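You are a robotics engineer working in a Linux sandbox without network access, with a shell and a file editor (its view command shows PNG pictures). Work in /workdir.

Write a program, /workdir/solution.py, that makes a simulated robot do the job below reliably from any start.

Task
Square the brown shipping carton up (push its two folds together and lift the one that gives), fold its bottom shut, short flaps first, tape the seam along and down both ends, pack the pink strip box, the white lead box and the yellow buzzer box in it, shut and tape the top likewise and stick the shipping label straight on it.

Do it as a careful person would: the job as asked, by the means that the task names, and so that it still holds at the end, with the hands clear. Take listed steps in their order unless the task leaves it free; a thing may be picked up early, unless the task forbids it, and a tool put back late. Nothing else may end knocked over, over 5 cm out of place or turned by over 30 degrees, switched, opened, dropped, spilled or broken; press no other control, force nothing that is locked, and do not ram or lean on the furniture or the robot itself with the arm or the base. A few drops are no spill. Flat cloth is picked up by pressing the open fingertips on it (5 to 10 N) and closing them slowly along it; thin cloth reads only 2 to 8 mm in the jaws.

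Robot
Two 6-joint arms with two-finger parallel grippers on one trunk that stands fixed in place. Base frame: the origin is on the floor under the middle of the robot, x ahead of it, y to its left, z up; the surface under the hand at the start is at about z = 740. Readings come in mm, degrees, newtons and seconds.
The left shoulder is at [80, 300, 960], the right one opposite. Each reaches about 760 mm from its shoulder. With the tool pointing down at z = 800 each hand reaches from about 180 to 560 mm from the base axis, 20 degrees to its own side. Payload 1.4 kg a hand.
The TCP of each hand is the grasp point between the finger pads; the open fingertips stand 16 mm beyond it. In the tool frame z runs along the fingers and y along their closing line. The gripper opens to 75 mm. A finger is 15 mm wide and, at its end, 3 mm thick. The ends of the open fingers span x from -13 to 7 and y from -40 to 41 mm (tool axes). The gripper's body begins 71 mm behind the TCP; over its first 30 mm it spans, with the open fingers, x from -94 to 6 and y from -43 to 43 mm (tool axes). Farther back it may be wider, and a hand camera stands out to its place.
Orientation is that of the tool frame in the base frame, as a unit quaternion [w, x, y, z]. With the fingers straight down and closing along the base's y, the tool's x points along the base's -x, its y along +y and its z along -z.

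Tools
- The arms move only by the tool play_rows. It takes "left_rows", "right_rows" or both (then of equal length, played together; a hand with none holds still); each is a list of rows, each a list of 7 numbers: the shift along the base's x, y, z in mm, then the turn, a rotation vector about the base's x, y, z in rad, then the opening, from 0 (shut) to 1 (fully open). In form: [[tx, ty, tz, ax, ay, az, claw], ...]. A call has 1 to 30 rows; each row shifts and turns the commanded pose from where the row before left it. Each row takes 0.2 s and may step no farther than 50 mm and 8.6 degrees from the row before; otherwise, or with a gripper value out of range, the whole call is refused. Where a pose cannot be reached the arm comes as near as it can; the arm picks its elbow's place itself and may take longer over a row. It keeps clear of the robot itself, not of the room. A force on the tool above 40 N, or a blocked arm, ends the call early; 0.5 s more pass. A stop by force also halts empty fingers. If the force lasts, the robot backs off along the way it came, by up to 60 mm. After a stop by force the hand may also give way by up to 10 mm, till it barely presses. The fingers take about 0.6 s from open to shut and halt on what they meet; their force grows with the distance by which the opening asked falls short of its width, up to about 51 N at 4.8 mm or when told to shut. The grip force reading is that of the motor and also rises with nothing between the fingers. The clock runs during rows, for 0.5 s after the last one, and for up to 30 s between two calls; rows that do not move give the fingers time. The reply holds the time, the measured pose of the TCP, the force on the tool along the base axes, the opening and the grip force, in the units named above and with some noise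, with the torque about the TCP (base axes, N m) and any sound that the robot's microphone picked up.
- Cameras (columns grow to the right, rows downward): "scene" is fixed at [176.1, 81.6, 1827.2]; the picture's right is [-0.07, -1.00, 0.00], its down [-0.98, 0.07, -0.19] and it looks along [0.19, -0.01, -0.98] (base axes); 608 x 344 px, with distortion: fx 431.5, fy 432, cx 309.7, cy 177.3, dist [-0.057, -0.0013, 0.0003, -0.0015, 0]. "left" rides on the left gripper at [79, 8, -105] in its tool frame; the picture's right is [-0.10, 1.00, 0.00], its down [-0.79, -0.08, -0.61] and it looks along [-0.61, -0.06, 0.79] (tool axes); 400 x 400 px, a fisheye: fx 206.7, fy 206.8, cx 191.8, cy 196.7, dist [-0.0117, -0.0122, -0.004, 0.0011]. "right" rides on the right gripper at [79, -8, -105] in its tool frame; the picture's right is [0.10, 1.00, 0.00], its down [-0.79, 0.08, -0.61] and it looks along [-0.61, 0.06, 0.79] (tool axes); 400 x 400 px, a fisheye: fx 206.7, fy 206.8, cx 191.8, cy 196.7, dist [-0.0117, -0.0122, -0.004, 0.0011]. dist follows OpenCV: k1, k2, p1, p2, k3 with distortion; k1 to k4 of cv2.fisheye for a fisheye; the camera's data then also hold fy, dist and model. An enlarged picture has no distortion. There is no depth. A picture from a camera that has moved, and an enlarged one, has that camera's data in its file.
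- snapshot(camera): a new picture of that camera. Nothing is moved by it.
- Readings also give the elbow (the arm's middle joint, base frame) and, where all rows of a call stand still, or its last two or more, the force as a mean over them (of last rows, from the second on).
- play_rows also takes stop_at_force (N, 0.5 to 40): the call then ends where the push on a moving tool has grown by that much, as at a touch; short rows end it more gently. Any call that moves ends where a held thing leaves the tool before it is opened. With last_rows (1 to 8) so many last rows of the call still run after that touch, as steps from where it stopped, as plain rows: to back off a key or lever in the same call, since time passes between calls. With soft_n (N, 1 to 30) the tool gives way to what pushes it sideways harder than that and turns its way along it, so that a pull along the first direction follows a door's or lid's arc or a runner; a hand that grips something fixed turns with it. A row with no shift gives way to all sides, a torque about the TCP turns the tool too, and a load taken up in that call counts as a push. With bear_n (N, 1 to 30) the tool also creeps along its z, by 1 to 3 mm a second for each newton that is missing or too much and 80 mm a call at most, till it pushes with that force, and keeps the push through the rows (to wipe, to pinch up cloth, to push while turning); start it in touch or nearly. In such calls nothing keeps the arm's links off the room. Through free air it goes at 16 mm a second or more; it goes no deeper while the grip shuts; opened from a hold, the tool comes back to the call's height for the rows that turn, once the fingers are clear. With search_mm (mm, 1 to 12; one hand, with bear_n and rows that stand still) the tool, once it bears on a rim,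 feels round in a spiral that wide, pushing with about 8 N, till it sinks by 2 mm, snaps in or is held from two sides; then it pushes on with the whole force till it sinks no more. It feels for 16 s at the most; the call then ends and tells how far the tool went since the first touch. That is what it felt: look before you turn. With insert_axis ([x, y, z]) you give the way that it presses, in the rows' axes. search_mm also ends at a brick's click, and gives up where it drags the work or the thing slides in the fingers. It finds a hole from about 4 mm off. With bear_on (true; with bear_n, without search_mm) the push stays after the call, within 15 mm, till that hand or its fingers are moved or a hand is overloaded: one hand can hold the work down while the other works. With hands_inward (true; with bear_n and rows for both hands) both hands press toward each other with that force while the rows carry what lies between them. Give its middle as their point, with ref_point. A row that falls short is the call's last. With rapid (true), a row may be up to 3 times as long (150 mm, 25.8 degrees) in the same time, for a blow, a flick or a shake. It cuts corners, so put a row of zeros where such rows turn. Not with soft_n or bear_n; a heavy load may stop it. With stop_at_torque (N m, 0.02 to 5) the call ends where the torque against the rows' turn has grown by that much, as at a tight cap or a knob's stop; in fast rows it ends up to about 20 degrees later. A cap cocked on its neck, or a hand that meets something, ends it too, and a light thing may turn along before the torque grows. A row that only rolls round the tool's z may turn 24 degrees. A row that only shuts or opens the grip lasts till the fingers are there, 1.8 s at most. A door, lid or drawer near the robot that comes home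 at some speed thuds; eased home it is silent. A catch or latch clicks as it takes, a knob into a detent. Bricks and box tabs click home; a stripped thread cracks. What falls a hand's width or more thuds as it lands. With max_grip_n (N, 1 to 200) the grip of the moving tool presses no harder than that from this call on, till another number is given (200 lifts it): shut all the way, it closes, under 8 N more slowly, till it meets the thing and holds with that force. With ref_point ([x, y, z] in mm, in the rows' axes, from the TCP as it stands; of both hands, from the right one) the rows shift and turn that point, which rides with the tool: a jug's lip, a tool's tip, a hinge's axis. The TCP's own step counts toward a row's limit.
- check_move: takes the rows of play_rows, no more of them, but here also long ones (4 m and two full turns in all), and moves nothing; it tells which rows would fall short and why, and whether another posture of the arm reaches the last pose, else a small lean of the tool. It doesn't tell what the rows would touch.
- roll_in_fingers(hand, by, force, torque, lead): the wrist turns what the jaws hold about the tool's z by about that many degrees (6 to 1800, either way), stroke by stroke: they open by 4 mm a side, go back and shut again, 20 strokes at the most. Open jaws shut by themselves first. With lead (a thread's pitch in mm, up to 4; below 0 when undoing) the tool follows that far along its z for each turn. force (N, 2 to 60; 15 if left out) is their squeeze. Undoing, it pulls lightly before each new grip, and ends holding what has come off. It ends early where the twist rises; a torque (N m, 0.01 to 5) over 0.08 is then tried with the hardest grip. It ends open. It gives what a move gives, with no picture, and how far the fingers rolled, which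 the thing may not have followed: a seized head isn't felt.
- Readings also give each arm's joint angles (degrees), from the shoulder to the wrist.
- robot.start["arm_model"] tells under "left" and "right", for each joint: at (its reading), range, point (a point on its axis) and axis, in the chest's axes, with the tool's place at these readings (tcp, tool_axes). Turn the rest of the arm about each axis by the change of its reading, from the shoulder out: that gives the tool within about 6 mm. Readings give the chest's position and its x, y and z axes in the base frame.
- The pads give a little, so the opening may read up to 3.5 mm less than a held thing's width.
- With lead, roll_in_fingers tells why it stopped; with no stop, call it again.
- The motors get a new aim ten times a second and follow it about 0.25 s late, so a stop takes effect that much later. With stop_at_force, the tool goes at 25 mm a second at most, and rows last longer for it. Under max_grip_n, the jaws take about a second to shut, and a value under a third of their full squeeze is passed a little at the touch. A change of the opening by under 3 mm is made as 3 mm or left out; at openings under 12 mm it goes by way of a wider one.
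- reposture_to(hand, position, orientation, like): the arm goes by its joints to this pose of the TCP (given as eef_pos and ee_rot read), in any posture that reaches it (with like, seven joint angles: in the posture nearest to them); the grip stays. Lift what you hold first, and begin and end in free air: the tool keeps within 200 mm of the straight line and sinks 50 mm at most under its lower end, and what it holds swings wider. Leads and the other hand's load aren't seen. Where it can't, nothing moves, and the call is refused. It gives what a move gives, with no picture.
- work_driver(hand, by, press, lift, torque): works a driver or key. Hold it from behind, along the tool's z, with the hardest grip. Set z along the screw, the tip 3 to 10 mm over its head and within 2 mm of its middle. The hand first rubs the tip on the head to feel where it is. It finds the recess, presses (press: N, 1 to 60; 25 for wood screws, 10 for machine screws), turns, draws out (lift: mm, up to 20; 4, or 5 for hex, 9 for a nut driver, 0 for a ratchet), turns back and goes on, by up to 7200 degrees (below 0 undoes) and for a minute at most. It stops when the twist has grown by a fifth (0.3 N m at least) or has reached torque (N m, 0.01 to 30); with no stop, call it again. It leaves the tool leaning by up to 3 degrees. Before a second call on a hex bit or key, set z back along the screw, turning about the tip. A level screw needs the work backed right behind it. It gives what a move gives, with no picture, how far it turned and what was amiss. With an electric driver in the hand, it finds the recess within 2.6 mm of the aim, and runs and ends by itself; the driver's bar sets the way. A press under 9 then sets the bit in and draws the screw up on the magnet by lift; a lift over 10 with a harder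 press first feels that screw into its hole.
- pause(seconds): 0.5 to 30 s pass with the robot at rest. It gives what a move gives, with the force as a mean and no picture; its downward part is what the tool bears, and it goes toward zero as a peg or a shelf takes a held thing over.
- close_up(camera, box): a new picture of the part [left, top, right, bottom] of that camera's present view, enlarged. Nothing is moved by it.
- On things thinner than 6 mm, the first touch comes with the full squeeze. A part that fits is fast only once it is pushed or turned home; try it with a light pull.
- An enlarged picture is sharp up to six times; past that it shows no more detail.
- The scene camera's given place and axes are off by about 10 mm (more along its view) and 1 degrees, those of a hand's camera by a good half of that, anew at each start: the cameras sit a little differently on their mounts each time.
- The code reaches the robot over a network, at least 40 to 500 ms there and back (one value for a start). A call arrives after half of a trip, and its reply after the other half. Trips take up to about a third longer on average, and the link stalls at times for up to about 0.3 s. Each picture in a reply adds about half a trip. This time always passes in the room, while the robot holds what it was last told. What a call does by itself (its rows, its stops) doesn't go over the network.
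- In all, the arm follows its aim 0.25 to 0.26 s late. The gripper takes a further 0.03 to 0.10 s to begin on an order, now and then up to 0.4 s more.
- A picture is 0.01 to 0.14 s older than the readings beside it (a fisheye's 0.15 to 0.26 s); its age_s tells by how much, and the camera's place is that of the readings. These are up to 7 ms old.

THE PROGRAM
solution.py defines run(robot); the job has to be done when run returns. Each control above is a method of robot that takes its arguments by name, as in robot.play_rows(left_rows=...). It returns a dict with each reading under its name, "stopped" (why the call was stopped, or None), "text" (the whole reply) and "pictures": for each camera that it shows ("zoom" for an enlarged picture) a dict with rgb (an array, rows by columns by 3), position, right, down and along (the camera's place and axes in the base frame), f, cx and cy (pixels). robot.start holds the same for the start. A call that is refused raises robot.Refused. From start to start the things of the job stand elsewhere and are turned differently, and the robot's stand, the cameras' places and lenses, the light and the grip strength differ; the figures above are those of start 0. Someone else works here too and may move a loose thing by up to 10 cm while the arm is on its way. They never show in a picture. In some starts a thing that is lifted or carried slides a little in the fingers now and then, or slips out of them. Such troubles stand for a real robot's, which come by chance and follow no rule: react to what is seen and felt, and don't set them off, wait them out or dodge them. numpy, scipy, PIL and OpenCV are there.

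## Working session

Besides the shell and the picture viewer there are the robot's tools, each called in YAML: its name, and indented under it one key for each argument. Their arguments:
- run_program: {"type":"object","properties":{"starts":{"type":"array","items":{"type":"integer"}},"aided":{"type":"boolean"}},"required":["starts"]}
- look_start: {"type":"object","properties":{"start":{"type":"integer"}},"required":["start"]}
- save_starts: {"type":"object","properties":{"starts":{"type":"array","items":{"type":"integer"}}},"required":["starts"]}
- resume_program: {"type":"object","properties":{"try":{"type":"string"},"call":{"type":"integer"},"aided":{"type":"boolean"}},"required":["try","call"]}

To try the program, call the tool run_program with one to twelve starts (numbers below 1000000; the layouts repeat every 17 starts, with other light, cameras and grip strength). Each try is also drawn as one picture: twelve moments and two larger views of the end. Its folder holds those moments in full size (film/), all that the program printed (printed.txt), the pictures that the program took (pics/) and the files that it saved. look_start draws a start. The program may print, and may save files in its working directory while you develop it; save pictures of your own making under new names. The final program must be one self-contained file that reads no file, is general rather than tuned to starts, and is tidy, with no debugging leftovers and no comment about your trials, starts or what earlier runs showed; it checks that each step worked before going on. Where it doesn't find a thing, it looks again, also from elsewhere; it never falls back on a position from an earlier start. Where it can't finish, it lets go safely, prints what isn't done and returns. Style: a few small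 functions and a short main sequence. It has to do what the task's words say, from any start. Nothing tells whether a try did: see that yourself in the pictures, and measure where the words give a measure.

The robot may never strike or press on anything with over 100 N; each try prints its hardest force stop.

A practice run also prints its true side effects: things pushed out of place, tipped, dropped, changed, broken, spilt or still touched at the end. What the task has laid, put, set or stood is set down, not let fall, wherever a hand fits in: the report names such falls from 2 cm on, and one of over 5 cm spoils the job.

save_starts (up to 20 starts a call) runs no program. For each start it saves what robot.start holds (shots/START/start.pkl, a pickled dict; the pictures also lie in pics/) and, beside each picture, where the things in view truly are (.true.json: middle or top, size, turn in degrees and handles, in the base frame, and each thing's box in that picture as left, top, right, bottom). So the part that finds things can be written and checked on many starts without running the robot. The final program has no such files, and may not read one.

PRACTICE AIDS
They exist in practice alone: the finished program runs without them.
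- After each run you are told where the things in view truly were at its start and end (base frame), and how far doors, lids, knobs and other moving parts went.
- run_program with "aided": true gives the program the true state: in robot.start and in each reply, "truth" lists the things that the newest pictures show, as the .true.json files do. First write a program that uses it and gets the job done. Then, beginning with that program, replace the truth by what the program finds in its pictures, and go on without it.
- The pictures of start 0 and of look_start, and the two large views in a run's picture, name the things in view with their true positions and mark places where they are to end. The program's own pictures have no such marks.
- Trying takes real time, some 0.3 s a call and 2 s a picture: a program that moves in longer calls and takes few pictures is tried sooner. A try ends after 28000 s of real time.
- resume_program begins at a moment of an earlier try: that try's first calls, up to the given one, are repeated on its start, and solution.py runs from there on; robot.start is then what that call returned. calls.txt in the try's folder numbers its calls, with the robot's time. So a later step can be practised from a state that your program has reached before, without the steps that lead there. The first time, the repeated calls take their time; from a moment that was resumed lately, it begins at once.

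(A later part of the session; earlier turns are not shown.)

```bash
cd /workdir; cat fin/world.py fin/handle.py
```

```text
from hands import *
from cal import *
from track import *

PARK = (12, -18, 105, 65, 0, 0)
LOOKS = [(15, 12, 163, -62, -64, -85), (-61, 25, 145, -74, 38, -85), (-25, 58, 31, 69, -22, -107), (-64, 22, 72, 76, 36, -89),
         (-36, 17, 99, 49, -1, -27), (-14, 16, 100, 39, 0, 0), (-61, 54, 58, 75, 41, -16), (-28, 43, 38, 76, 8, 88),
         (-58, 26, 69, 77, 10, 103), (-64, -2, 160, -52, 44, 72), (5, 15, 158, -73, -58, 92), (21, -15, 135, 29, -60, 107),
         (9, -1, 120, 46, 1, 17)]
UNKNOWN_ROOM = {'things': (pose((0, 0, TABLE)), (2000, 2000, 78)), 'wall': (pose((0, 990, 1000)), (2000, 500, 1000)),
                'leaflet': (pose((510, 0, TABLE), turn(Y, 30)) @ pose((200, 0, 150)), (200, 420, 170))}
BULK = {'flat': ((0, 0, 0), FLAT), 'gun': ((0, 0, 0), vec(307, 125, 58)), 'label': ((13, 0, -38), vec(142, 118, 78)),
        **{name: ((0, 0, 0), size) for name, size in BOXES.items()}}
NONE = np.zeros(3)
FAIR_FIT = 0.06


def go_to_posture(rig, hand, q=PARK):
    side = SIDE[hand]
    rig.travel(hand, chain(hand, vec(*q) * (side, 1, 1, 1, side, side))[0], 1, speed=220, spin=40)


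def close_up(rig, point, radius):
    """The scene camera's enlarged picture of a place, in a list that is empty if it does not see the place."""
    middle, size = rig.scene.project(point), vec(*rig.scene.rgb.shape[1::-1])
    half = size / size[1] * radius * scale_at(rig.scene, point)
    low, high = (middle - half).clip(0, size), (middle + half).clip(0, size)
    return [rig.look('scene', np.r_[low, high])] if (high - low > half).all() else []


def glance(rig, point, radius=190):
    """Pictures of a place from all the cameras that face it."""
    views = close_up(rig, point, radius)
    for hand, arm in rig.arms.items():
        sight = apply(inv(arm.at()), point) - (79, 0, -105)
        if unit(sight) @ (-0.61, 0, 0.79) > 0.5 and np.linalg.norm(sight) < 560:
            views.append(rig.look(hand))
    return views


def look_round(rig, hands, postures=LOOKS):
    views = []
    for hand in hands:
        for q in postures:
            go_to_posture(rig, hand, q)
            views.append(rig.look(hand))
        go_to_posture(rig, hand)
    return views


def remember(rig, name, T):
    shift, size = BULK[name]
    rig.things[name], rig.blocks[name] = T, (T @ pose(shift), size / 2)
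    return T


def free_hands(rig):
    return [hand for hand, arm in rig.arms.items() if not arm.held and not arm.push.any() and (arm.claw > 0 or arm.width < 1)]


def bring_camera(rig, hand, point, facing=Z):
    """Bring a hand's camera to where it sees a place that faces this way."""
    def viewpoint(way):
        sight = slanted(*way[:2])
        R = axes(sight, x=turn(sight, way[2]) @ -Z) @ turn(Y, 18)
        return pose(point - way[3] * sight - R @ (79, 0, -105), R)
    ways = itertools.product(range(-180, 180, 20), (15, 35, 50, 62), (0, -40, 40, -80, 80), (230, 280, 340))
    way, value = choose(ways, lambda w: 25 * (1 + slanted(*w[:2]) @ facing) + 0.02 * w[3], lambda w: ease(rig, hand, [viewpoint(w)], solid(rig), 75))
    log('camera', hand, way, '%.0f %.2f' % (value, -slanted(*way[:2]) @ facing))  #D
    if value > 0:
        rig.travel(hand, viewpoint(way), 1)


def searches(rig, near, radius):
    """Pictures for finding a thing, ever more thoroughly, each with the pose round which to search."""
    if near is not None:
        yield glance(rig, near[:3, 3], radius), near
        for hand in sorted(free_hands(rig), key=lambda hand: -SIDE[hand] * near[1, 3])[:1]:
            bring_camera(rig, hand, near[:3, 3])
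            yield glance(rig, near[:3, 3], radius + 110), near
    views = look_round(rig, free_hands(rig), LOOKS[2:9]) + [rig.look('scene')]
    yield views, near
    yield views, None


def locate(rig, name):
    """Look at a thing again; if it is not where it was, look for it from elsewhere."""
    for views, near in searches(rig, rig.things.get(name), 200 if name in ('flat', 'gun') else 130):
        T = FINDERS[name](rig, views, near)
        noted(rig, name, views, T)  #D
        if T is not None:
            return remember(rig, name, T)
    raise Failed('cannot find the ' + name)


def survey(rig):
    """Look round with all cameras, calibrate the robot by what they see, and find the room and the things."""
    rig.blocks = dict(UNKNOWN_ROOM)
    for hand in SIDE:
        go_to_posture(rig, hand)
    rig.scene = rig.look('scene')
    views = [rig.scene]
    for place in ((740, 100, 880), (740, -100, 880), (390, 30, 745), (560, -380, 800), (450, 300, 770)):
        views += close_up(rig, vec(*place), 150)
    views += look_round(rig, SIDE)
    marks = calibrate(rig, [view for view in views if view.camera == 'scene' or np.abs(view.arms[view.camera].strain()).max() < 1.5])
    for arm in rig.arms.values():
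        arm.aim = arm.at()
    rig.edge, rig.wall = find_table(views)
    rig.blocks = {'wall': (pose((0, rig.wall + 500, 1000)), (2000, 500, 1000)), 'leaflet': find_leaflet(marks)}
    for name, find in FINDERS.items():
        T = find(rig, views, None)
        if T is not None:
            remember(rig, name, T)
    align(rig, views, dict(rig.things))  #D
    for name in FINDERS.keys() - rig.things.keys():
        locate(rig, name)
    rig.last_seen = flat_carton(rig.things.pop('flat'))
    note_carton(rig, rig.last_seen)
    del rig.blocks['flat']


def note_carton(rig, carton):
    rig.carton, rig.blocks['carton'] = carton, carton.block()
    return carton.S


def see_carton(rig, *loose, **angles):
    """Measure where the carton is, and those of its angles that may have changed."""
    guess = rig.carton.changed(**angles)
    note_carton(rig, guess)
    views = glance(rig, guess.block()[0][:3, 3])
    carton, fit = track(views, guess, loose)
    tracked(rig, views, guess, loose, carton, fit)  #D
    check(fit > FAIR_FIT, 'the carton is not as it should be')
    rig.last_seen = carton
    return note_carton(rig, carton)


def find_carton(rig):
    """Search for the carton, which may be as it was last seen, as it was meant to be, or flat."""
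    for views, near in searches(rig, rig.carton.block()[0], 260):
        flat = find_flat(rig, views, None) if near is None and rig.last_seen.lies() else None
        guesses = [rig.carton, rig.last_seen] if flat is None else [flat_carton(flat)]
        loose = [('walls',) if guess.lies() else FLAPS + ('walls',) * (guess.angles['other'] == 0) for guess in guesses]
        carton, fit = max((track(views, *way) for way in zip(guesses, loose)), key=lambda found: found[1])
        tracked(rig, views, guesses[0], loose[0], carton, fit)  #D
        if fit > 2 * FAIR_FIT:
            rig.last_seen = carton
            return note_carton(rig, carton)
    raise Failed('cannot find the carton')


def solid(rig, *skip):
    return FIXED + [block for name, block in rig.blocks.items() if name not in skip]


def ease(rig, hand, poses, blocks, width=30, held=()):
    """The least of the degrees that the joints keep from their ends and of the millimetres that the hand keeps from blocks."""
    least = np.inf
    for T in poses:
        least = min(least, rig.arms[hand].margin(T))
        if least > -5:
            spheres = balls(hand, joints_for(hand, T)[0], width, held)
            least = min(least, clearance(spheres, blocks[1:]) + 6, clearance(spheres[4:], blocks[:1]) + 6)
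    return least


def choose(options, cost, worth, enough=10):
    """The option whose worth, counted up to what is enough, most exceeds its cost; and that worth."""
    best = (-np.inf, None, None)
    for option in sorted(options, key=cost):
        if enough - cost(option) <= best[0]:
            break
        value = min(enough, worth(option))
        best = max(best, (value - cost(option), option, value), key=lambda b: b[0])
    return best[1:]


def site(rig, usual, poses, swivels=(0,), further=lambda S, blocks: np.inf):
    """The place near the usual one at which a carton stands free and the hands best take their poses; and a test for places that will do."""
    blocks = solid(rig, 'carton', *BOXES)

    def worth(S):
        rim = np.vstack([a + (np.roll(a, 1, 0) - a) * s for a in Carton(S, **usual.angles).corners() for s in (0, 0.5)])
        room = min(clearance(np.c_[rim, np.zeros(len(rim))], blocks[1:]) - 4, rim[:, 0].mean() - rig.edge - 70, further(S, blocks))
        room = room if usual.lies() else min(room, rim[:, 0].min() - rig.edge + 38)
        return room if room < -15 else min(room, *(ease(rig, hand, own, blocks) for hand, own in poses(S).items()))
    changes = itertools.product(range(-80, 61, 10), range(-80, 61, 20), swivels)
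    change, value = choose(changes, lambda c: 0.05 * np.linalg.norm(vec(*c) * (1, 1, 2)), lambda c: worth(slid(usual.S, c)))
    log('site', change, 'worth %.0f' % value)  #D
    goal = slid(usual.S, change)
    return goal, lambda S: (gap(S, goal) < vec(9, 3)).all() or (gap(S, goal) < vec(32, 9)).all() and worth(S) > value - 6


def reach(rig, poses, claw, *loose):
    """Bring the hands to their poses near the carton; they follow if it turns out to have moved."""
    for _ in range(4):
        S = rig.carton.S
        for hand, T in poses(S).items():
            rig.travel(hand, T, claw[hand] if isinstance(claw, dict) else claw)
        rig.settle(*poses(S))
        if (gap(S, see_carton(rig, *loose)) < vec(14, 7)).all():
            return rig.carton.S
    raise Failed('the carton does not stay in place')


def reach_thing(rig, hand, name, hover, claw):
    """Bring a hand to its pose near a thing and look again; gives the thing's pose, or None if it has moved."""
    T = rig.things[name]
    rig.travel(hand, T @ hover, claw)
    rig.settle(hand)
    seen = locate(rig, name)
    if name in BOXES and seen[:3, 0] @ T[:3, 0] < 0:
        seen = remember(rig, name, slid(seen, (0, 0, 180)))
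    return seen if (gap(T, seen) < vec(14, 10)).all() else None


def lift(rig, *hands, by=45 * Z):
    rig.relax(*hands)
    rig.move({hand: shifted(rig.arms[hand].aim, by) for hand in hands}, push=dict.fromkeys(hands, NONE))


def arrived(rig, hand):
    """Whether a hand that went down got to its aim, rather than onto something."""
    arm = rig.arms[hand]
    off = arm.at()[:3, 3] - arm.aim[:3, 3]
    log('    arrived', off)  #D
    return off[2] < 7 and np.hypot(*off[:2]) < 9
from world import *

GUN_BALLS = vec((-135, -17, 0, 22), (-95, -17, 0, 22), (-50, -17, 0, 25), (36, 8, 0, 58), (100, -30, 0, 30), (138, -48, 0, 28))
BOX_PLACES = {'white': ((-52, 14), 34, 10), 'yellow': ((61, 14), -26, -18), 'pink': ((0, -12), 0, -2)}
Handling = namedtuple('Handling', 'hand width claw squeeze hover height load')
HANDLING = {'gun': Handling('right', 22, 0.75, 200, 80, 30, (GUN_BALLS, 4.7, (20, -5, 0), ROLLER)),
            **{name: Handling('left', size[1] - 1, 1, 25, 60, 52, ([(x * (size[0] / 2 - 25), 0, 0, 30) for x in (-1, 0, 1)], 1.5)) for name, size in BOXES.items()}}


def grip_ease(rig, name, T, grip, *ignored):
    """How easily the hand takes a thing at T with this grip."""
    how = HANDLING[name]
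    return ease(rig, how.hand, [shifted(T @ grip, z * Z) for z in (0, how.hover)], solid(rig, name, *ignored), 75 * how.claw)


def pick(rig, name, grip):
    """Lift a thing off the table; tells whether the hand has it."""
    how = HANDLING[name]
    arm, T = rig.arms[how.hand], reach_thing(rig, how.hand, name, shifted(grip, how.hover * Z), how.claw)
    if T is None:
        return False
    for height in (30, 0):
        rig.move({how.hand: shifted(T @ grip, height * Z)}, speed=60)
        rig.settle(how.hand)
    if arrived(rig, how.hand):
        rig.grip({how.hand: 0}, max_grip_n=how.squeeze)
    status(rig, 'grip', [how.hand])  #D
    if abs(arm.width - how.width) > 5:
        rig.grip({how.hand: how.claw}, max_grip_n=200)
        lift(rig, how.hand, by=how.hover * Z)
        return False
    arm.carry(name, grip, *how.load)
    arm.least_width = how.width - 12
    del rig.blocks[name]
    lift(rig, how.hand, by=how.height * Z)
    return True


def release(rig, name):
    """Take the weight off the hand and open it just enough."""
    how = HANDLING[name]
    arm = rig.arms[how.hand]
    arm.carry(None)
    rig.move({how.hand: shifted(arm.at(), Z)})
    rig.grip({how.hand: how.claw if name == 'gun' else (how.width + 14) / 75}, max_grip_n=200)


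def put(rig, name, T):
    """Set a held thing down on the table."""
    how = HANDLING[name]
    goal = T @ rig.arms[how.hand].hold
    rig.travel(how.hand, shifted(goal, how.height * Z), speed=120)
    rig.move({how.hand: shifted(goal, 15 * Z)}, speed=70)
    rig.settle(how.hand)
    rig.move({how.hand: shifted(goal, -4 * Z)}, speed=30)
    release(rig, name)
    remember(rig, name, T)
    lift(rig, how.hand, by=how.hover * Z)
    locate(rig, name)


def let_go(rig):
    """Put back what the hands carry, open them and draw them back."""
    for hand, arm in rig.arms.items():
        if arm.load in HANDLING and arm.width < arm.least_width:
            T = arm.at() @ inv(arm.hold)
            remember(rig, arm.load, pose((*T[:2, 3], rig.things[arm.load][2, 3]), turn(Z, azimuth_of(T[:3, 0]))))
            arm.carry(None)
        arm.least_width, arm.trim = 0.0, np.zeros(6)
    for hand, arm in sorted(rig.arms.items(), key=lambda item: item[1].load is not None):
        with suppress(Failed):
            rig.move({hand: arm.at()}, push={hand: NONE})
            if arm.load is None:
                rig.grip({hand: max(arm.claw, 0.25)}, max_grip_n=200)
            lift(rig, hand, by=40 * Z - 50 * arm.aim[:3, 2])
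        with suppress(Failed):
            if arm.load in HANDLING:
                put(rig, arm.load, rig.things[arm.load])
            if arm.load is None:
                arm.carry(None)
                go_to_posture(rig, hand)


def packing_grip(rig, name, B):
    """The grip on a box at B with which it goes into the carton, and how easily the hand takes it."""
    grips = [pose(R=turn(Z, a)) @ box_grip(BOXES[name], *BOX_PLACES[name][1:]) for a in (0, 180)]
    return max(((grip, grip_ease(rig, name, B, grip)) for grip in grips), key=lambda g: g[1])


def out_of_the_way(name, B):
    corners = apply(B, CUBE * BOXES[name] / 2)
    return corners[:, 1].min() > 280 or corners[:, 0].min() > 570 and corners[:, 1].min() > 100


def parking(rig, name):
    """A grip on a box and a free place on the left, out of the carton's way, from which the box can be packed."""
    size, B = BOXES[name], rig.things[name]
    others = [rig.blocks[other] for other in (*BOXES, 'carton') if other != name and other in rig.blocks]

    def grip_for(flip, off, tilt, side):
        grip = box_grip(size, off, tilt)
        return pose(R=turn(Z, flip)) @ about(grip[:3, 3], X, side) @ grip

    def spot_worth(spot):
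        P = pose((*spot[:2], B[2, 3]), turn(Z, spot[2]))
        rim = apply(P, block(size))
        if not out_of_the_way(name, P) or rim[:, 0].min() < rig.edge + 10 or clearance(np.c_[rim, np.full(len(rim), 22)], others) < 0:
            return -99
        return min(packing_grip(rig, name, P)[1], grip_ease(rig, name, P, grip))
    grips = itertools.product((0, 180), (0, -20, 20), range(-60, 41, 10), (0, -12, 12))
    way, value = choose(grips, lambda g: 0.04 * abs(g[1]) + 0.06 * abs(g[2]) + 0.3 * abs(g[3]), lambda g: grip_ease(rig, name, B, grip_for(*g)))
    log('parking', name, way, '%.0f' % value)  #D
    if value > 0:
        grip = grip_for(*way)
        spots = itertools.product(range(240, 641, 20), range(310, 511, 15), range(0, 360, 20))
        spot, room = choose(spots, lambda s: 0.01 * np.hypot(s[0] - B[0, 3], s[1] - 400) + 0.5 * abs(np.sin(np.radians(s[2]))), spot_worth)
        log('     to', spot, '%.0f' % room)  #D
        if room > 0:
            return grip, pose((*spot[:2], B[2, 3]), turn(Z, spot[2]))


def drag_box(rig, name):
    """Press on a box that the jaws cannot get round and draw it toward the open table."""
    size, B = BOXES[name], rig.things[name]
    by = 75 * unit(vec(430, 300, B[2, 3]) - B[:3, 3])

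    def press(way):
        return aimed(apply(B, (size / 2 - (14, 12, 0)) * (*way[:2], 1)), *way[2:])
    ways = itertools.product((0, -1, 1), (0, -1, 1), range(0, 360, 45), (10, 30, 50), (0, -60, 60))
    way, value = choose(ways, lambda w: abs(w[0]) + abs(w[1]) + 0.05 * w[3], lambda w: ease(rig, 'left', [shifted(press(w), b) for b in (45 * Z, 8 * Z, by + 8 * Z)], solid(rig, name), 0))
    log('drag', name, way, '%.0f' % value)  #D
    check(value > -4, 'the %s box is out of reach' % name)
    rig.travel('left', shifted(press(way), 45 * Z), 0)
    rig.move({'left': shifted(press(way), 10 * Z)})
    rig.settle('left')
    rig.move({'left': press(way)}, push={'left': -4 * Z}, speed=15)
    rig.firm({'left': [shifted(press(way), s * by) for s in (0.3, 0.6, 1)]}, {'left': 2 * unit(by) - 4 * Z}, {'left': Z}, speed=50)
    lift(rig, 'left', by=70 * Z)
    remember(rig, name, shifted(B, by))
    for other in BOXES.keys() & rig.things.keys():
        locate(rig, other)


def clear_site(rig):
    """Move the boxes that are in the carton's way, or that cannot be packed from where they are."""
    for _ in range(12):
        awkward = [name for name, B in rig.things.items() if name in BOXES and (not out_of_the_way(name, B) or packing_grip(rig, name, B)[1] < 3)]
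        if not awkward:
            return
        plans = ((name, parking(rig, name)) for name in sorted(awkward, key=lambda name: -rig.things[name][1, 3]))
        name, plan = next(((name, plan) for name, plan in plans if plan), (awkward[0], None))
        if plan is None:
            drag_box(rig, name)
        elif pick(rig, name, plan[0]):
            put(rig, name, plan[1])
    raise Failed('the boxes could not be moved aside')


def gun_bulk(G):
    return np.c_[apply(G, GUN_BALLS[:, :3]), GUN_BALLS[:, 3]]


def turning_grip(rig, *places):
    """The grip by which the gun is best moved between these places."""
    grips = {tilt: tool((-58, -17, -6), slanted(0, tilt), x=-X, point=NONE) for tilt in range(25, 51, 5)}
    return grips[choose(grips, lambda tilt: 0.1 * tilt, lambda tilt: min(rig.arms['right'].margin(shifted(G @ grips[tilt], z * Z)) for G in places for z in (0, 80)))[0]]


def shift_gun(rig, goal, grip):
    """Set the gun, which lies on its side, down elsewhere."""
    if pick(rig, 'gun', grip):
        G = rig.things['gun']
        rig.gun_home = G if rig.gun_home is None else rig.gun_home
        rig.move({'right': [shifted(blend(G, goal, s) @ grip, 30 * Z) for s in (0.25, 0.5, 0.75, 1)]})
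        put(rig, 'gun', goal)


def gun_stand(rig, turning):
    """A place near the gun from which the hand can take it the way that taping needs; None if its present place will do."""
    home, blocks = rig.things['gun'], solid(rig, 'gun', 'carton')

    def worth(change, grips=(turning, GRIP_TO_TAPE)):
        G = slid(home, change)
        parts = gun_bulk(G)
        fits = min(-315 - (parts[:, 1] + parts[:, 3]).max(), parts[3, 0] - rig.edge - 70, parts[2, 0] - rig.edge, parts[:, 1].min() - rig.wall + 1270) + 10
        fits = min(fits, clearance(parts, blocks[1:]) - 5, *(clearance(gun_bulk(blend(home, G, s)), blocks[1:]) - min(5, clearance(gun_bulk(home), blocks[1:])) + 10 for s in (0.2, 0.4, 0.7)))
        return fits if fits < 0 else min(fits, *(grip_ease(rig, 'gun', G, grip, 'carton') for grip in grips))
    here = worth((0, 0, 0), [GRIP_TO_TAPE])
    if here < 1:
        change, value = choose(itertools.product(range(-220, 81, 20), range(-140, 161, 20), range(-20, 91, 10)), lambda c: 0.02 * np.linalg.norm(c), worth)
        log('gun stand', change, '%.0f -> %.0f' % (here, value))  #D
        return slid(home, change) if value > here + 8 else None


def take_gun(rig):
    """Pick the gun up the way that taping needs, after turning it on the table if need be."""
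    for _ in range(7):
        turning = turning_grip(rig, rig.things['gun'])
        stand = gun_stand(rig, turning)
        if stand is not None:
            shift_gun(rig, stand, turning)
        elif pick(rig, 'gun', GRIP_TO_TAPE):
            rig.gun_home = rig.things['gun'] if rig.gun_home is None else rig.gun_home
            return
    raise Failed('the tape gun could not be picked up')


def put_gun_back(rig):
    for _ in range(5):
        if rig.gun_home is None or (gap(rig.things['gun'], rig.gun_home) < vec(20, 10)).all():
            return
        shift_gun(rig, rig.gun_home, turning_grip(rig, rig.gun_home, rig.things['gun']))
    raise Failed('the tape gun is not back in its place')
```

```bash
cd /workdir; cat fin/rig.py fin/plan.py
```

```text
from kin import *
from cam import *
from plan import *

JOINT_LAG = vec(0.3, 1.0, 0.9, 0.7, 0.9, 0.6)
JOINT_GIVE = vec(0.06, 0.085, 0.06, 0.42, 0.65, 0.5)
JOINT_SPRING = np.radians(vec(80, 80, 80, 10, 10, 10))
MOST_TRIM = vec(3.5, 3.5, 3.5, 14, 14, 8)
TIP = vec(-3, 0, 16)


class Failed(Exception):
    """A step of the job did not work."""


def check(fine, what):
    if not fine:
        raise Failed(what)


def weight_torques(hand, q):
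    """Rough torque (N m) of the arm's own weight about each joint."""
    T, points, directions = chain(hand, q)
    masses = vec(1.3, 0.9, 0.45, 0.35, 0.55, 0.1)
    places = np.vstack([(points[1:4] + points[2:5]) / 2, apply(T, [(-44, 0, -150), (-44, 0, -90), (70, 0, -110)])])
    first = [0, 0, 1, 2, 3, 4]
    moments = np.array([masses[k:] @ (places[k:] - points[j]) for j, k in enumerate(first)])
    return 0.00981 * (moments[:, 0] * directions[:, 1] - moments[:, 1] * directions[:, 0])


class Arm:
    """One arm: its calibration, its aim, the push it keeps up and what was last commanded."""

    def __init__(self, hand, reply):
        self.hand = hand
        self.offset, self.mount = np.zeros(6), np.eye(4)
        self.claw = min(1.0, reply[hand + '_grip_width'] / 75)
        self.least_width, self.adrift = 0.0, False
        self.carry(None)
        self.read(reply)
        self.rest_here(reply)

    def carry(self, name, grip=np.eye(4), spheres=(), weight=0.0, middle=(0, 0, 0), point=None):
        """Note what the hand holds with this grip: spheres round it, its weight, its middle and its working point."""
        back = inv(grip)
        self.load, self.hold, self.held = name, grip, [(*apply(back, sphere[:3]), sphere[3]) for sphere in spheres]
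        self.weight, self.weight_at, self.point = weight, apply(back, middle), TIP if point is None else apply(back, point)

    def rest_here(self, reply):
        """At the start and after a stop, the commanded pose is the measured one."""
        self.sent = read_pose(reply, self.hand)
        self.push, self.lead, self.trim = np.zeros(3), np.zeros(6), np.zeros(6)
        self.aim = self.at()

    def read(self, reply):
        self.q = read_joints(reply, self.hand)
        self.width, self.force = reply[self.hand + '_grip_width'], np.array(reply[self.hand + '_wrist_force'])

    def error(self, q):
        return self.offset + JOINT_GIVE * weight_torques(self.hand, q)

    def strain(self):
        """Degrees by which the joints trail their command beyond friction."""
        trail = joints_for(self.hand, self.sent)[0] - self.q
        return trail - np.clip(trail, -JOINT_LAG, JOINT_LAG)

    def at(self):
        """Where the tool truly is."""
        return chain(self.hand, self.q + self.error(self.q) - JOINT_GIVE * JOINT_SPRING * self.strain())[0]

    def motor_joints(self, T):
        q = joints_for(self.hand, T)[0]
        return q - self.error(q)

    def margin(self, T):
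        q, free = joints_for(self.hand, T)
        q = q - self.offset
        return min((q - JOINT_LOW).min(), (JOINT_HIGH - q).min()) + min(0.0, free + 2)

    def effort(self, q, push):
        """Extra joint angles that make the tool push with this force and bear its load."""
        T, points, directions = chain(self.hand, q)
        moments = np.cross(apply(T, self.point) - points, push) + np.cross(apply(T, self.weight_at) - points, self.weight * Z)
        return (moments * directions).sum(1) / 1000 * (1 / JOINT_SPRING + JOINT_GIVE)

    def command(self, T, push):
        """The pose to command, led a little so that joint friction does not leave the tool behind."""
        q = self.motor_joints(T)
        self.lead = np.clip(self.lead + np.clip(4 * (q - self.motor_joints(self.aim)), -1.2, 1.2), -JOINT_LAG, JOINT_LAG)
        self.aim, self.push = T, push
        return self.pose_for(q + self.lead + self.trim + self.effort(q, push))

    def pose_for(self, q):
        return chain(self.hand, np.clip(q, JOINT_LOW + 0.7, JOINT_HIGH - 0.7))[0]

    def row(self, T):
        step = np.r_[T[:3, 3] - self.sent[:3, 3], rotvec(T[:3, :3] @ self.sent[:3, :3].T), self.claw]
        self.sent, self.least_width = T, 0.0 if self.claw else self.least_width
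        return step.tolist()


class Rig:
    def __init__(self, robot):
        self.robot, self.reply = robot, robot.start
        self.arms = {hand: Arm(hand, robot.start) for hand in SIDE}
        self.blocks, self.things, self.scene_shift = {}, {}, np.eye(4)
        self.moved = self.corners_bent = False
        self.scene = self.edge = self.wall = self.carton = self.last_seen = self.gun_home = None

    def take(self, reply):
        self.reply = reply
        for arm in self.arms.values():
            arm.read(reply)

    def send(self, commands, **options):
        """Play commanded poses, one a row; steps that are too long for a row are split. Tells whether nothing stopped them."""
        fine = {h: [self.arms[h].sent] for h in commands}
        for goals in zip(*commands.values()):
            starts = [poses[-1] for poses in fine.values()]
            parts = int(max(max(gap(a, b) / vec(48, 8.3)) for a, b in zip(starts, goals))) + 1
            for poses, a, b in zip(fine.values(), starts, goals):
                poses += [blend(a, b, (k + 1) / parts) for k in range(parts)]
        for i in range(1, len(poses), 30):
            self.take(self.robot.play_rows(**{h + '_rows': [self.arms[h].row(T) for T in fine[h][i:i + 30]] for h in fine}, **options))
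            stop, self.moved = self.reply['stopped'] or '', True
            short = re.findall(r'(left|right) hand out of reach.*?row (\d+).*?short by ([\d.]+)', self.reply['text'])
            slipped = [h for h, arm in self.arms.items() if arm.width < arm.least_width]
            log('STOP', stop, short, slipped) if stop or short or slipped else 0  #D
            if 'left the tool' in stop and not slipped:
                row = min(i + int(re.search(r'row (\d+)', stop)[1]), len(poses) - 1)
                rest = {h: fine[h][row:] if h in fine else [arm.sent] * (len(poses) - row) for h, arm in self.arms.items()}
                for h, arm in self.arms.items():
                    arm.sent = read_pose(self.reply, h)
                return self.send(rest, **options)
            for arm in self.arms.values() if stop else ():
                arm.rest_here(self.reply)
            check(not slipped, 'something slipped out of the fingers')
            if stop:
                return False
            if short:
                row = i + int(short[0][1])
                for h in fine:
                    self.arms[h].sent = fine[h][row - 1]
                for h, _, missing in short:
                    before, aim = fine[h][row - 2:row]
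                    self.arms[h].sent, self.arms[h].adrift = blend(aim, before, min(1, float(missing) / max(1, gap(aim, before)[0]))), True
                return row < len(poses) and self.send({h: fine[h][row:] for h in fine}, **options)
        return True

    def anchor(self, hand):
        """After a row that fell short the commanded pose is not known; this sets it anew, in free air."""
        arm = self.arms[hand]
        x, y, z, w = Rotation.from_matrix(arm.sent[:3, :3]).as_quat()
        with suppress(self.robot.Refused):
            self.take(self.robot.reposture_to(hand=hand, position=arm.sent[:3, 3].tolist(), orientation=[w, x, y, z], like=list(self.reply[hand + '_joint angles'])))
            arm.adrift = False
        log('ANCHOR', hand, arm.adrift, joints_for(hand, arm.sent)[0] - arm.q, self.reply['text'][:200])  #D

    def move(self, paths, claw=None, push=None, speed=100.0, spin=25.0, rest=0, **options):
        """Both hands pass their poses together, at mm and degrees a second at most, and build up a push."""
        size = max(len(p) if isinstance(p, list) else 1 for p in paths.values())

        def spread(first, values):
            values = [first] + (values if isinstance(values, list) else [values])
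            return values + values[-1:] * (size + 1 - len(values))
        pushes = {h: spread(self.arms[h].push, (push or {}).get(h, self.arms[h].push)) for h in paths}
        paths = {h: spread(self.arms[h].aim, p) for h, p in paths.items()}
        seconds = [max(max(*(gap(paths[h][k], paths[h][k + 1]) / vec(speed, spin)),
                           np.linalg.norm(pushes[h][k + 1] - pushes[h][k]) / 20, 1e-4) for h in paths) for k in range(size)]
        clock = np.r_[0, np.cumsum(seconds)]
        marks = np.interp(np.linspace(0, clock[-1], int(np.ceil(clock[-1] / 0.2)) + 1)[1:], clock, np.arange(size + 1))
        marks = [(min(int(m), size - 1), m - min(int(m), size - 1)) for m in list(marks) + [size] * rest]
        commands = {}
        for h, p in paths.items():
            arm, f = self.arms[h], pushes[h]
            arm.claw = (claw or {}).get(h, arm.claw)
            poses = [blend(p[k], p[k + 1], s) for k, s in marks]
            worst = min(poses, key=arm.margin)
            log('UNREACHABLE', h, worst[:3, 3], joints_for(h, worst)) if arm.margin(worst) < 0 else 0  #D
            check(arm.margin(worst) > min(0, arm.margin(arm.aim)) - 9, 'the %s hand cannot reach its place' % h)
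            commands[h] = [arm.command(T, f[k] + s * (f[k + 1] - f[k])) for T, (k, s) in zip(poses, marks)]
        return self.send(commands, **options)

    def room(self, hand, skip=()):
        """A function that tells how far spheres of this arm keep from everything known."""
        other = self.arms['left' if hand == 'right' else 'right']
        others = whole_arm(other.hand, other.aim, other.width, other.held)
        blocks = FIXED + [b for name, b in self.blocks.items() if name not in skip]
        return lambda spheres: clearance(spheres, blocks, others)

    def travel(self, hand, goal, claw=None, speed=170, spin=35):
        """A planned move through free air."""
        arm = self.arms[hand]
        width = max(arm.width, 75 * (claw or 0))
        way, free = plan_path(joints_for(hand, arm.aim)[0], joints_for(hand, goal)[0], lambda q: balls(hand, q, width, arm.held), self.room(hand))
        log('TIGHT', hand, free, goal[:3, 3]) if free < 0 else 0  #D
        if self.move({hand: [chain(hand, q)[0] for q in way]}, None if claw is None else {hand: claw}, speed=speed, spin=spin) and arm.adrift:
            self.anchor(hand)

    def settle(self, *hands, within=2.0, tries=3):
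        """Small corrections in free air until the tools are at their aims."""
        for _ in range(tries):
            commands = {}
            for h in hands:
                arm = self.arms[h]
                if np.linalg.norm(apply(arm.at(), arm.point) - apply(arm.aim, arm.point)) > within:
                    goal = arm.motor_joints(arm.aim)
                    held = arm.trim + arm.effort(goal, arm.push)
                    miss, pull = goal - arm.q, joints_for(h, arm.sent)[0] - held - arm.q
                    way = np.sign(miss)
                    lead = way * np.clip(way * pull, 0.7 * JOINT_LAG, 3 * JOINT_LAG)
                    arm.lead = np.where(np.abs(miss) > 0.15, lead, pull - miss)
                    commands[h] = [arm.pose_for(goal + arm.lead + held)]
            if not commands:
                break
            self.send(commands)

    def firm(self, paths, push=None, bearing=None, limit=1.0, **options):
        """Like move, but after each pose the command is led by what the tools lag, except along a bearing direction."""
        for goals in zip(*paths.values()):
            if not self.move(dict(zip(paths, goals)), push=push, **options):
                return False
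            for h in paths:
                arm, free = self.arms[h], (bearing or {}).get(h, np.zeros(3))
                off = apply(arm.at(), arm.point) - apply(arm.aim, arm.point)
                miss = arm.motor_joints(shifted(arm.aim, free * (free @ off))) - arm.q
                arm.trim = np.clip(arm.trim + 0.8 * (miss - np.clip(miss, -0.3, 0.3)), -limit * MOST_TRIM, limit * MOST_TRIM)
        return True

    def relax(self, *hands):
        for h in hands:
            self.arms[h].trim = np.zeros(6)

    def grip(self, claw, **options):
        for h, opening in claw.items():
            self.arms[h].claw = opening
        return self.send({h: [self.arms[h].sent] for h in claw}, **options)

    def look(self, camera, box=None):
        """A picture, taken at rest, with the camera's corrected pose."""
        if self.moved and camera in self.arms:
            self.take(self.robot.pause(seconds=0.5))
            self.moved = False
        if box is None:
            reply = self.robot.snapshot(camera=camera)
        else:
            reply = self.robot.close_up(camera=camera, box=[int(b) for b in box])
        view = View(reply['pictures'][camera if box is None else 'zoom'])
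        view.camera, view.given = camera, view.T
        view.arms = {h: copy.copy(arm) for h, arm in self.arms.items()}
        view.truth, view.time = reply.get('truth'), self.reply['time']  #D
        self.correct(view)
        return view

    def correct(self, view):
        if view.camera in view.arms:
            arm = view.arms[view.camera]
            view.T = arm.at() @ inv(chain(arm.hand, arm.q)[0]) @ view.given @ arm.mount
        else:
            view.T = self.scene_shift @ view.given
from kin import *

TABLE = 740.0
FIXED = [(pose((0, 0, TABLE - 200)), (2000, 2000, 200)), (pose((0, 0, 672)), (182, 430, 200)),
         (pose((60, 300, 900)), (62, 62, 85)), (pose((60, -300, 900)), (62, 62, 85)), (pose((-40, 0, 1300)), (40, 70, 500))]


def balls(hand, q, width, held=()):
    """Spheres (x, y, z, radius) that cover the hand, the forearm and what the hand holds."""
    T, points, _ = chain(hand, q)
    finger = [(-3, 2, 9, 8), (-7, 6, -12, 13), (-10, 12, -38, 17), (-38, 10, -45, 15), (-10, 24, -72, 20), (-72, 16, -72, 20)]
    own = [(x, s * (y + width / 2), z, r) for x, y, z, r in finger for s in (1, -1)]
    own += [(x, y, -86, 21) for x in (-9, -44, -79) for y in (-28, 28)]
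    own += [(79, 8 * SIDE[hand], -105, 22), (38, 0, -118, 14), (-44, 0, -130, 38), (-85, 0, -125, 26)]
    own = np.array(own + list(held), float)
    own[:, :3] = apply(T, own[:, :3])
    arm = [np.r_[points[4], 40]] + [np.r_[points[3] + s * (points[2] - points[3]), 40] for s in (0, 0.25, 0.5, 0.75, 1)]
    return np.vstack([own, arm])


def whole_arm(hand, T, width, held=()):
    """Spheres that also cover the upper arm, for the other arm to keep clear of."""
    q = joints_for(hand, T)[0]
    points = chain(hand, q)[1]
    return np.vstack([balls(hand, q, width, held)] + [np.r_[points[1] + s * (points[2] - points[1]), 40] for s in (0, 0.25, 0.5, 0.75)])


def clearance(spheres, blocks, others=None):
    """Least distance of spheres from blocks (pose, half sizes) and from other spheres."""
    least = np.inf
    for T, half in blocks:
        d = np.abs((spheres[:, :3] - T[:3, 3]) @ T[:3, :3]) - half
        least = min(least, (np.linalg.norm(d.clip(0), axis=1) + d.max(1).clip(None, 0) - spheres[:, 3]).min())
    if others is not None:
        apart = np.linalg.norm(spheres[:, None, :3] - others[:, :3], axis=2) - spheres[:, 3:] - others[:, 3]
        least = min(least, apart.min() - 10)
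    return least


def plan_path(start, goal, shape, room, want=22.0):
    """Joint angles from start to goal that keep shape(q) clear by room(spheres), with as few bends as needed."""
    ends = [(shape(q), room(shape(q))) for q in (start, goal)]

    def steps(a, b):
        return np.linspace(a, b, int(np.abs(b - a).max() / 3) + 2)[1:]

    def slack(way, floor):
        least = 0.0
        for q in way[np.argsort(np.arange(len(way)) * 0.618 % 1)]:
            s = shape(q)
            need = min([want] + [free - 2 + 0.12 * np.abs(s - end).max() for end, free in ends])
            least = min(least, room(s) - need)
            if least <= floor:
                break
        return least
    random = np.random.default_rng(0)
    high = vec((start[0] + goal[0]) / 2, -5, 80, 50, 0, (start[5] + goal[5]) / 2)
    best, score = None, -np.inf
    for k in range(500):
        shares = [(), (0.5,), (0.15, 0.85)][min(k, 1 + k % 2)]
        lift, wide = random.uniform(0, min(1, 0.15 + k / 60)), min(35, 4 + k / 6)
        vias = [start + s * (goal - start) for s in shares]
        vias = [np.clip(q + lift * (high - q) + random.normal(0, wide, 6) * (1, .6, .8, 1, 1, 1), JOINT_LOW + 6, JOINT_HIGH - 6) for q in vias]
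        corners = [start] + vias + [goal]
        way = np.vstack([steps(a, b) for a, b in zip(corners, corners[1:])])
        free = slack(way, score)
        if free > score:
            best, score = way, free
        if score >= 0:
            break
    return best, score
```

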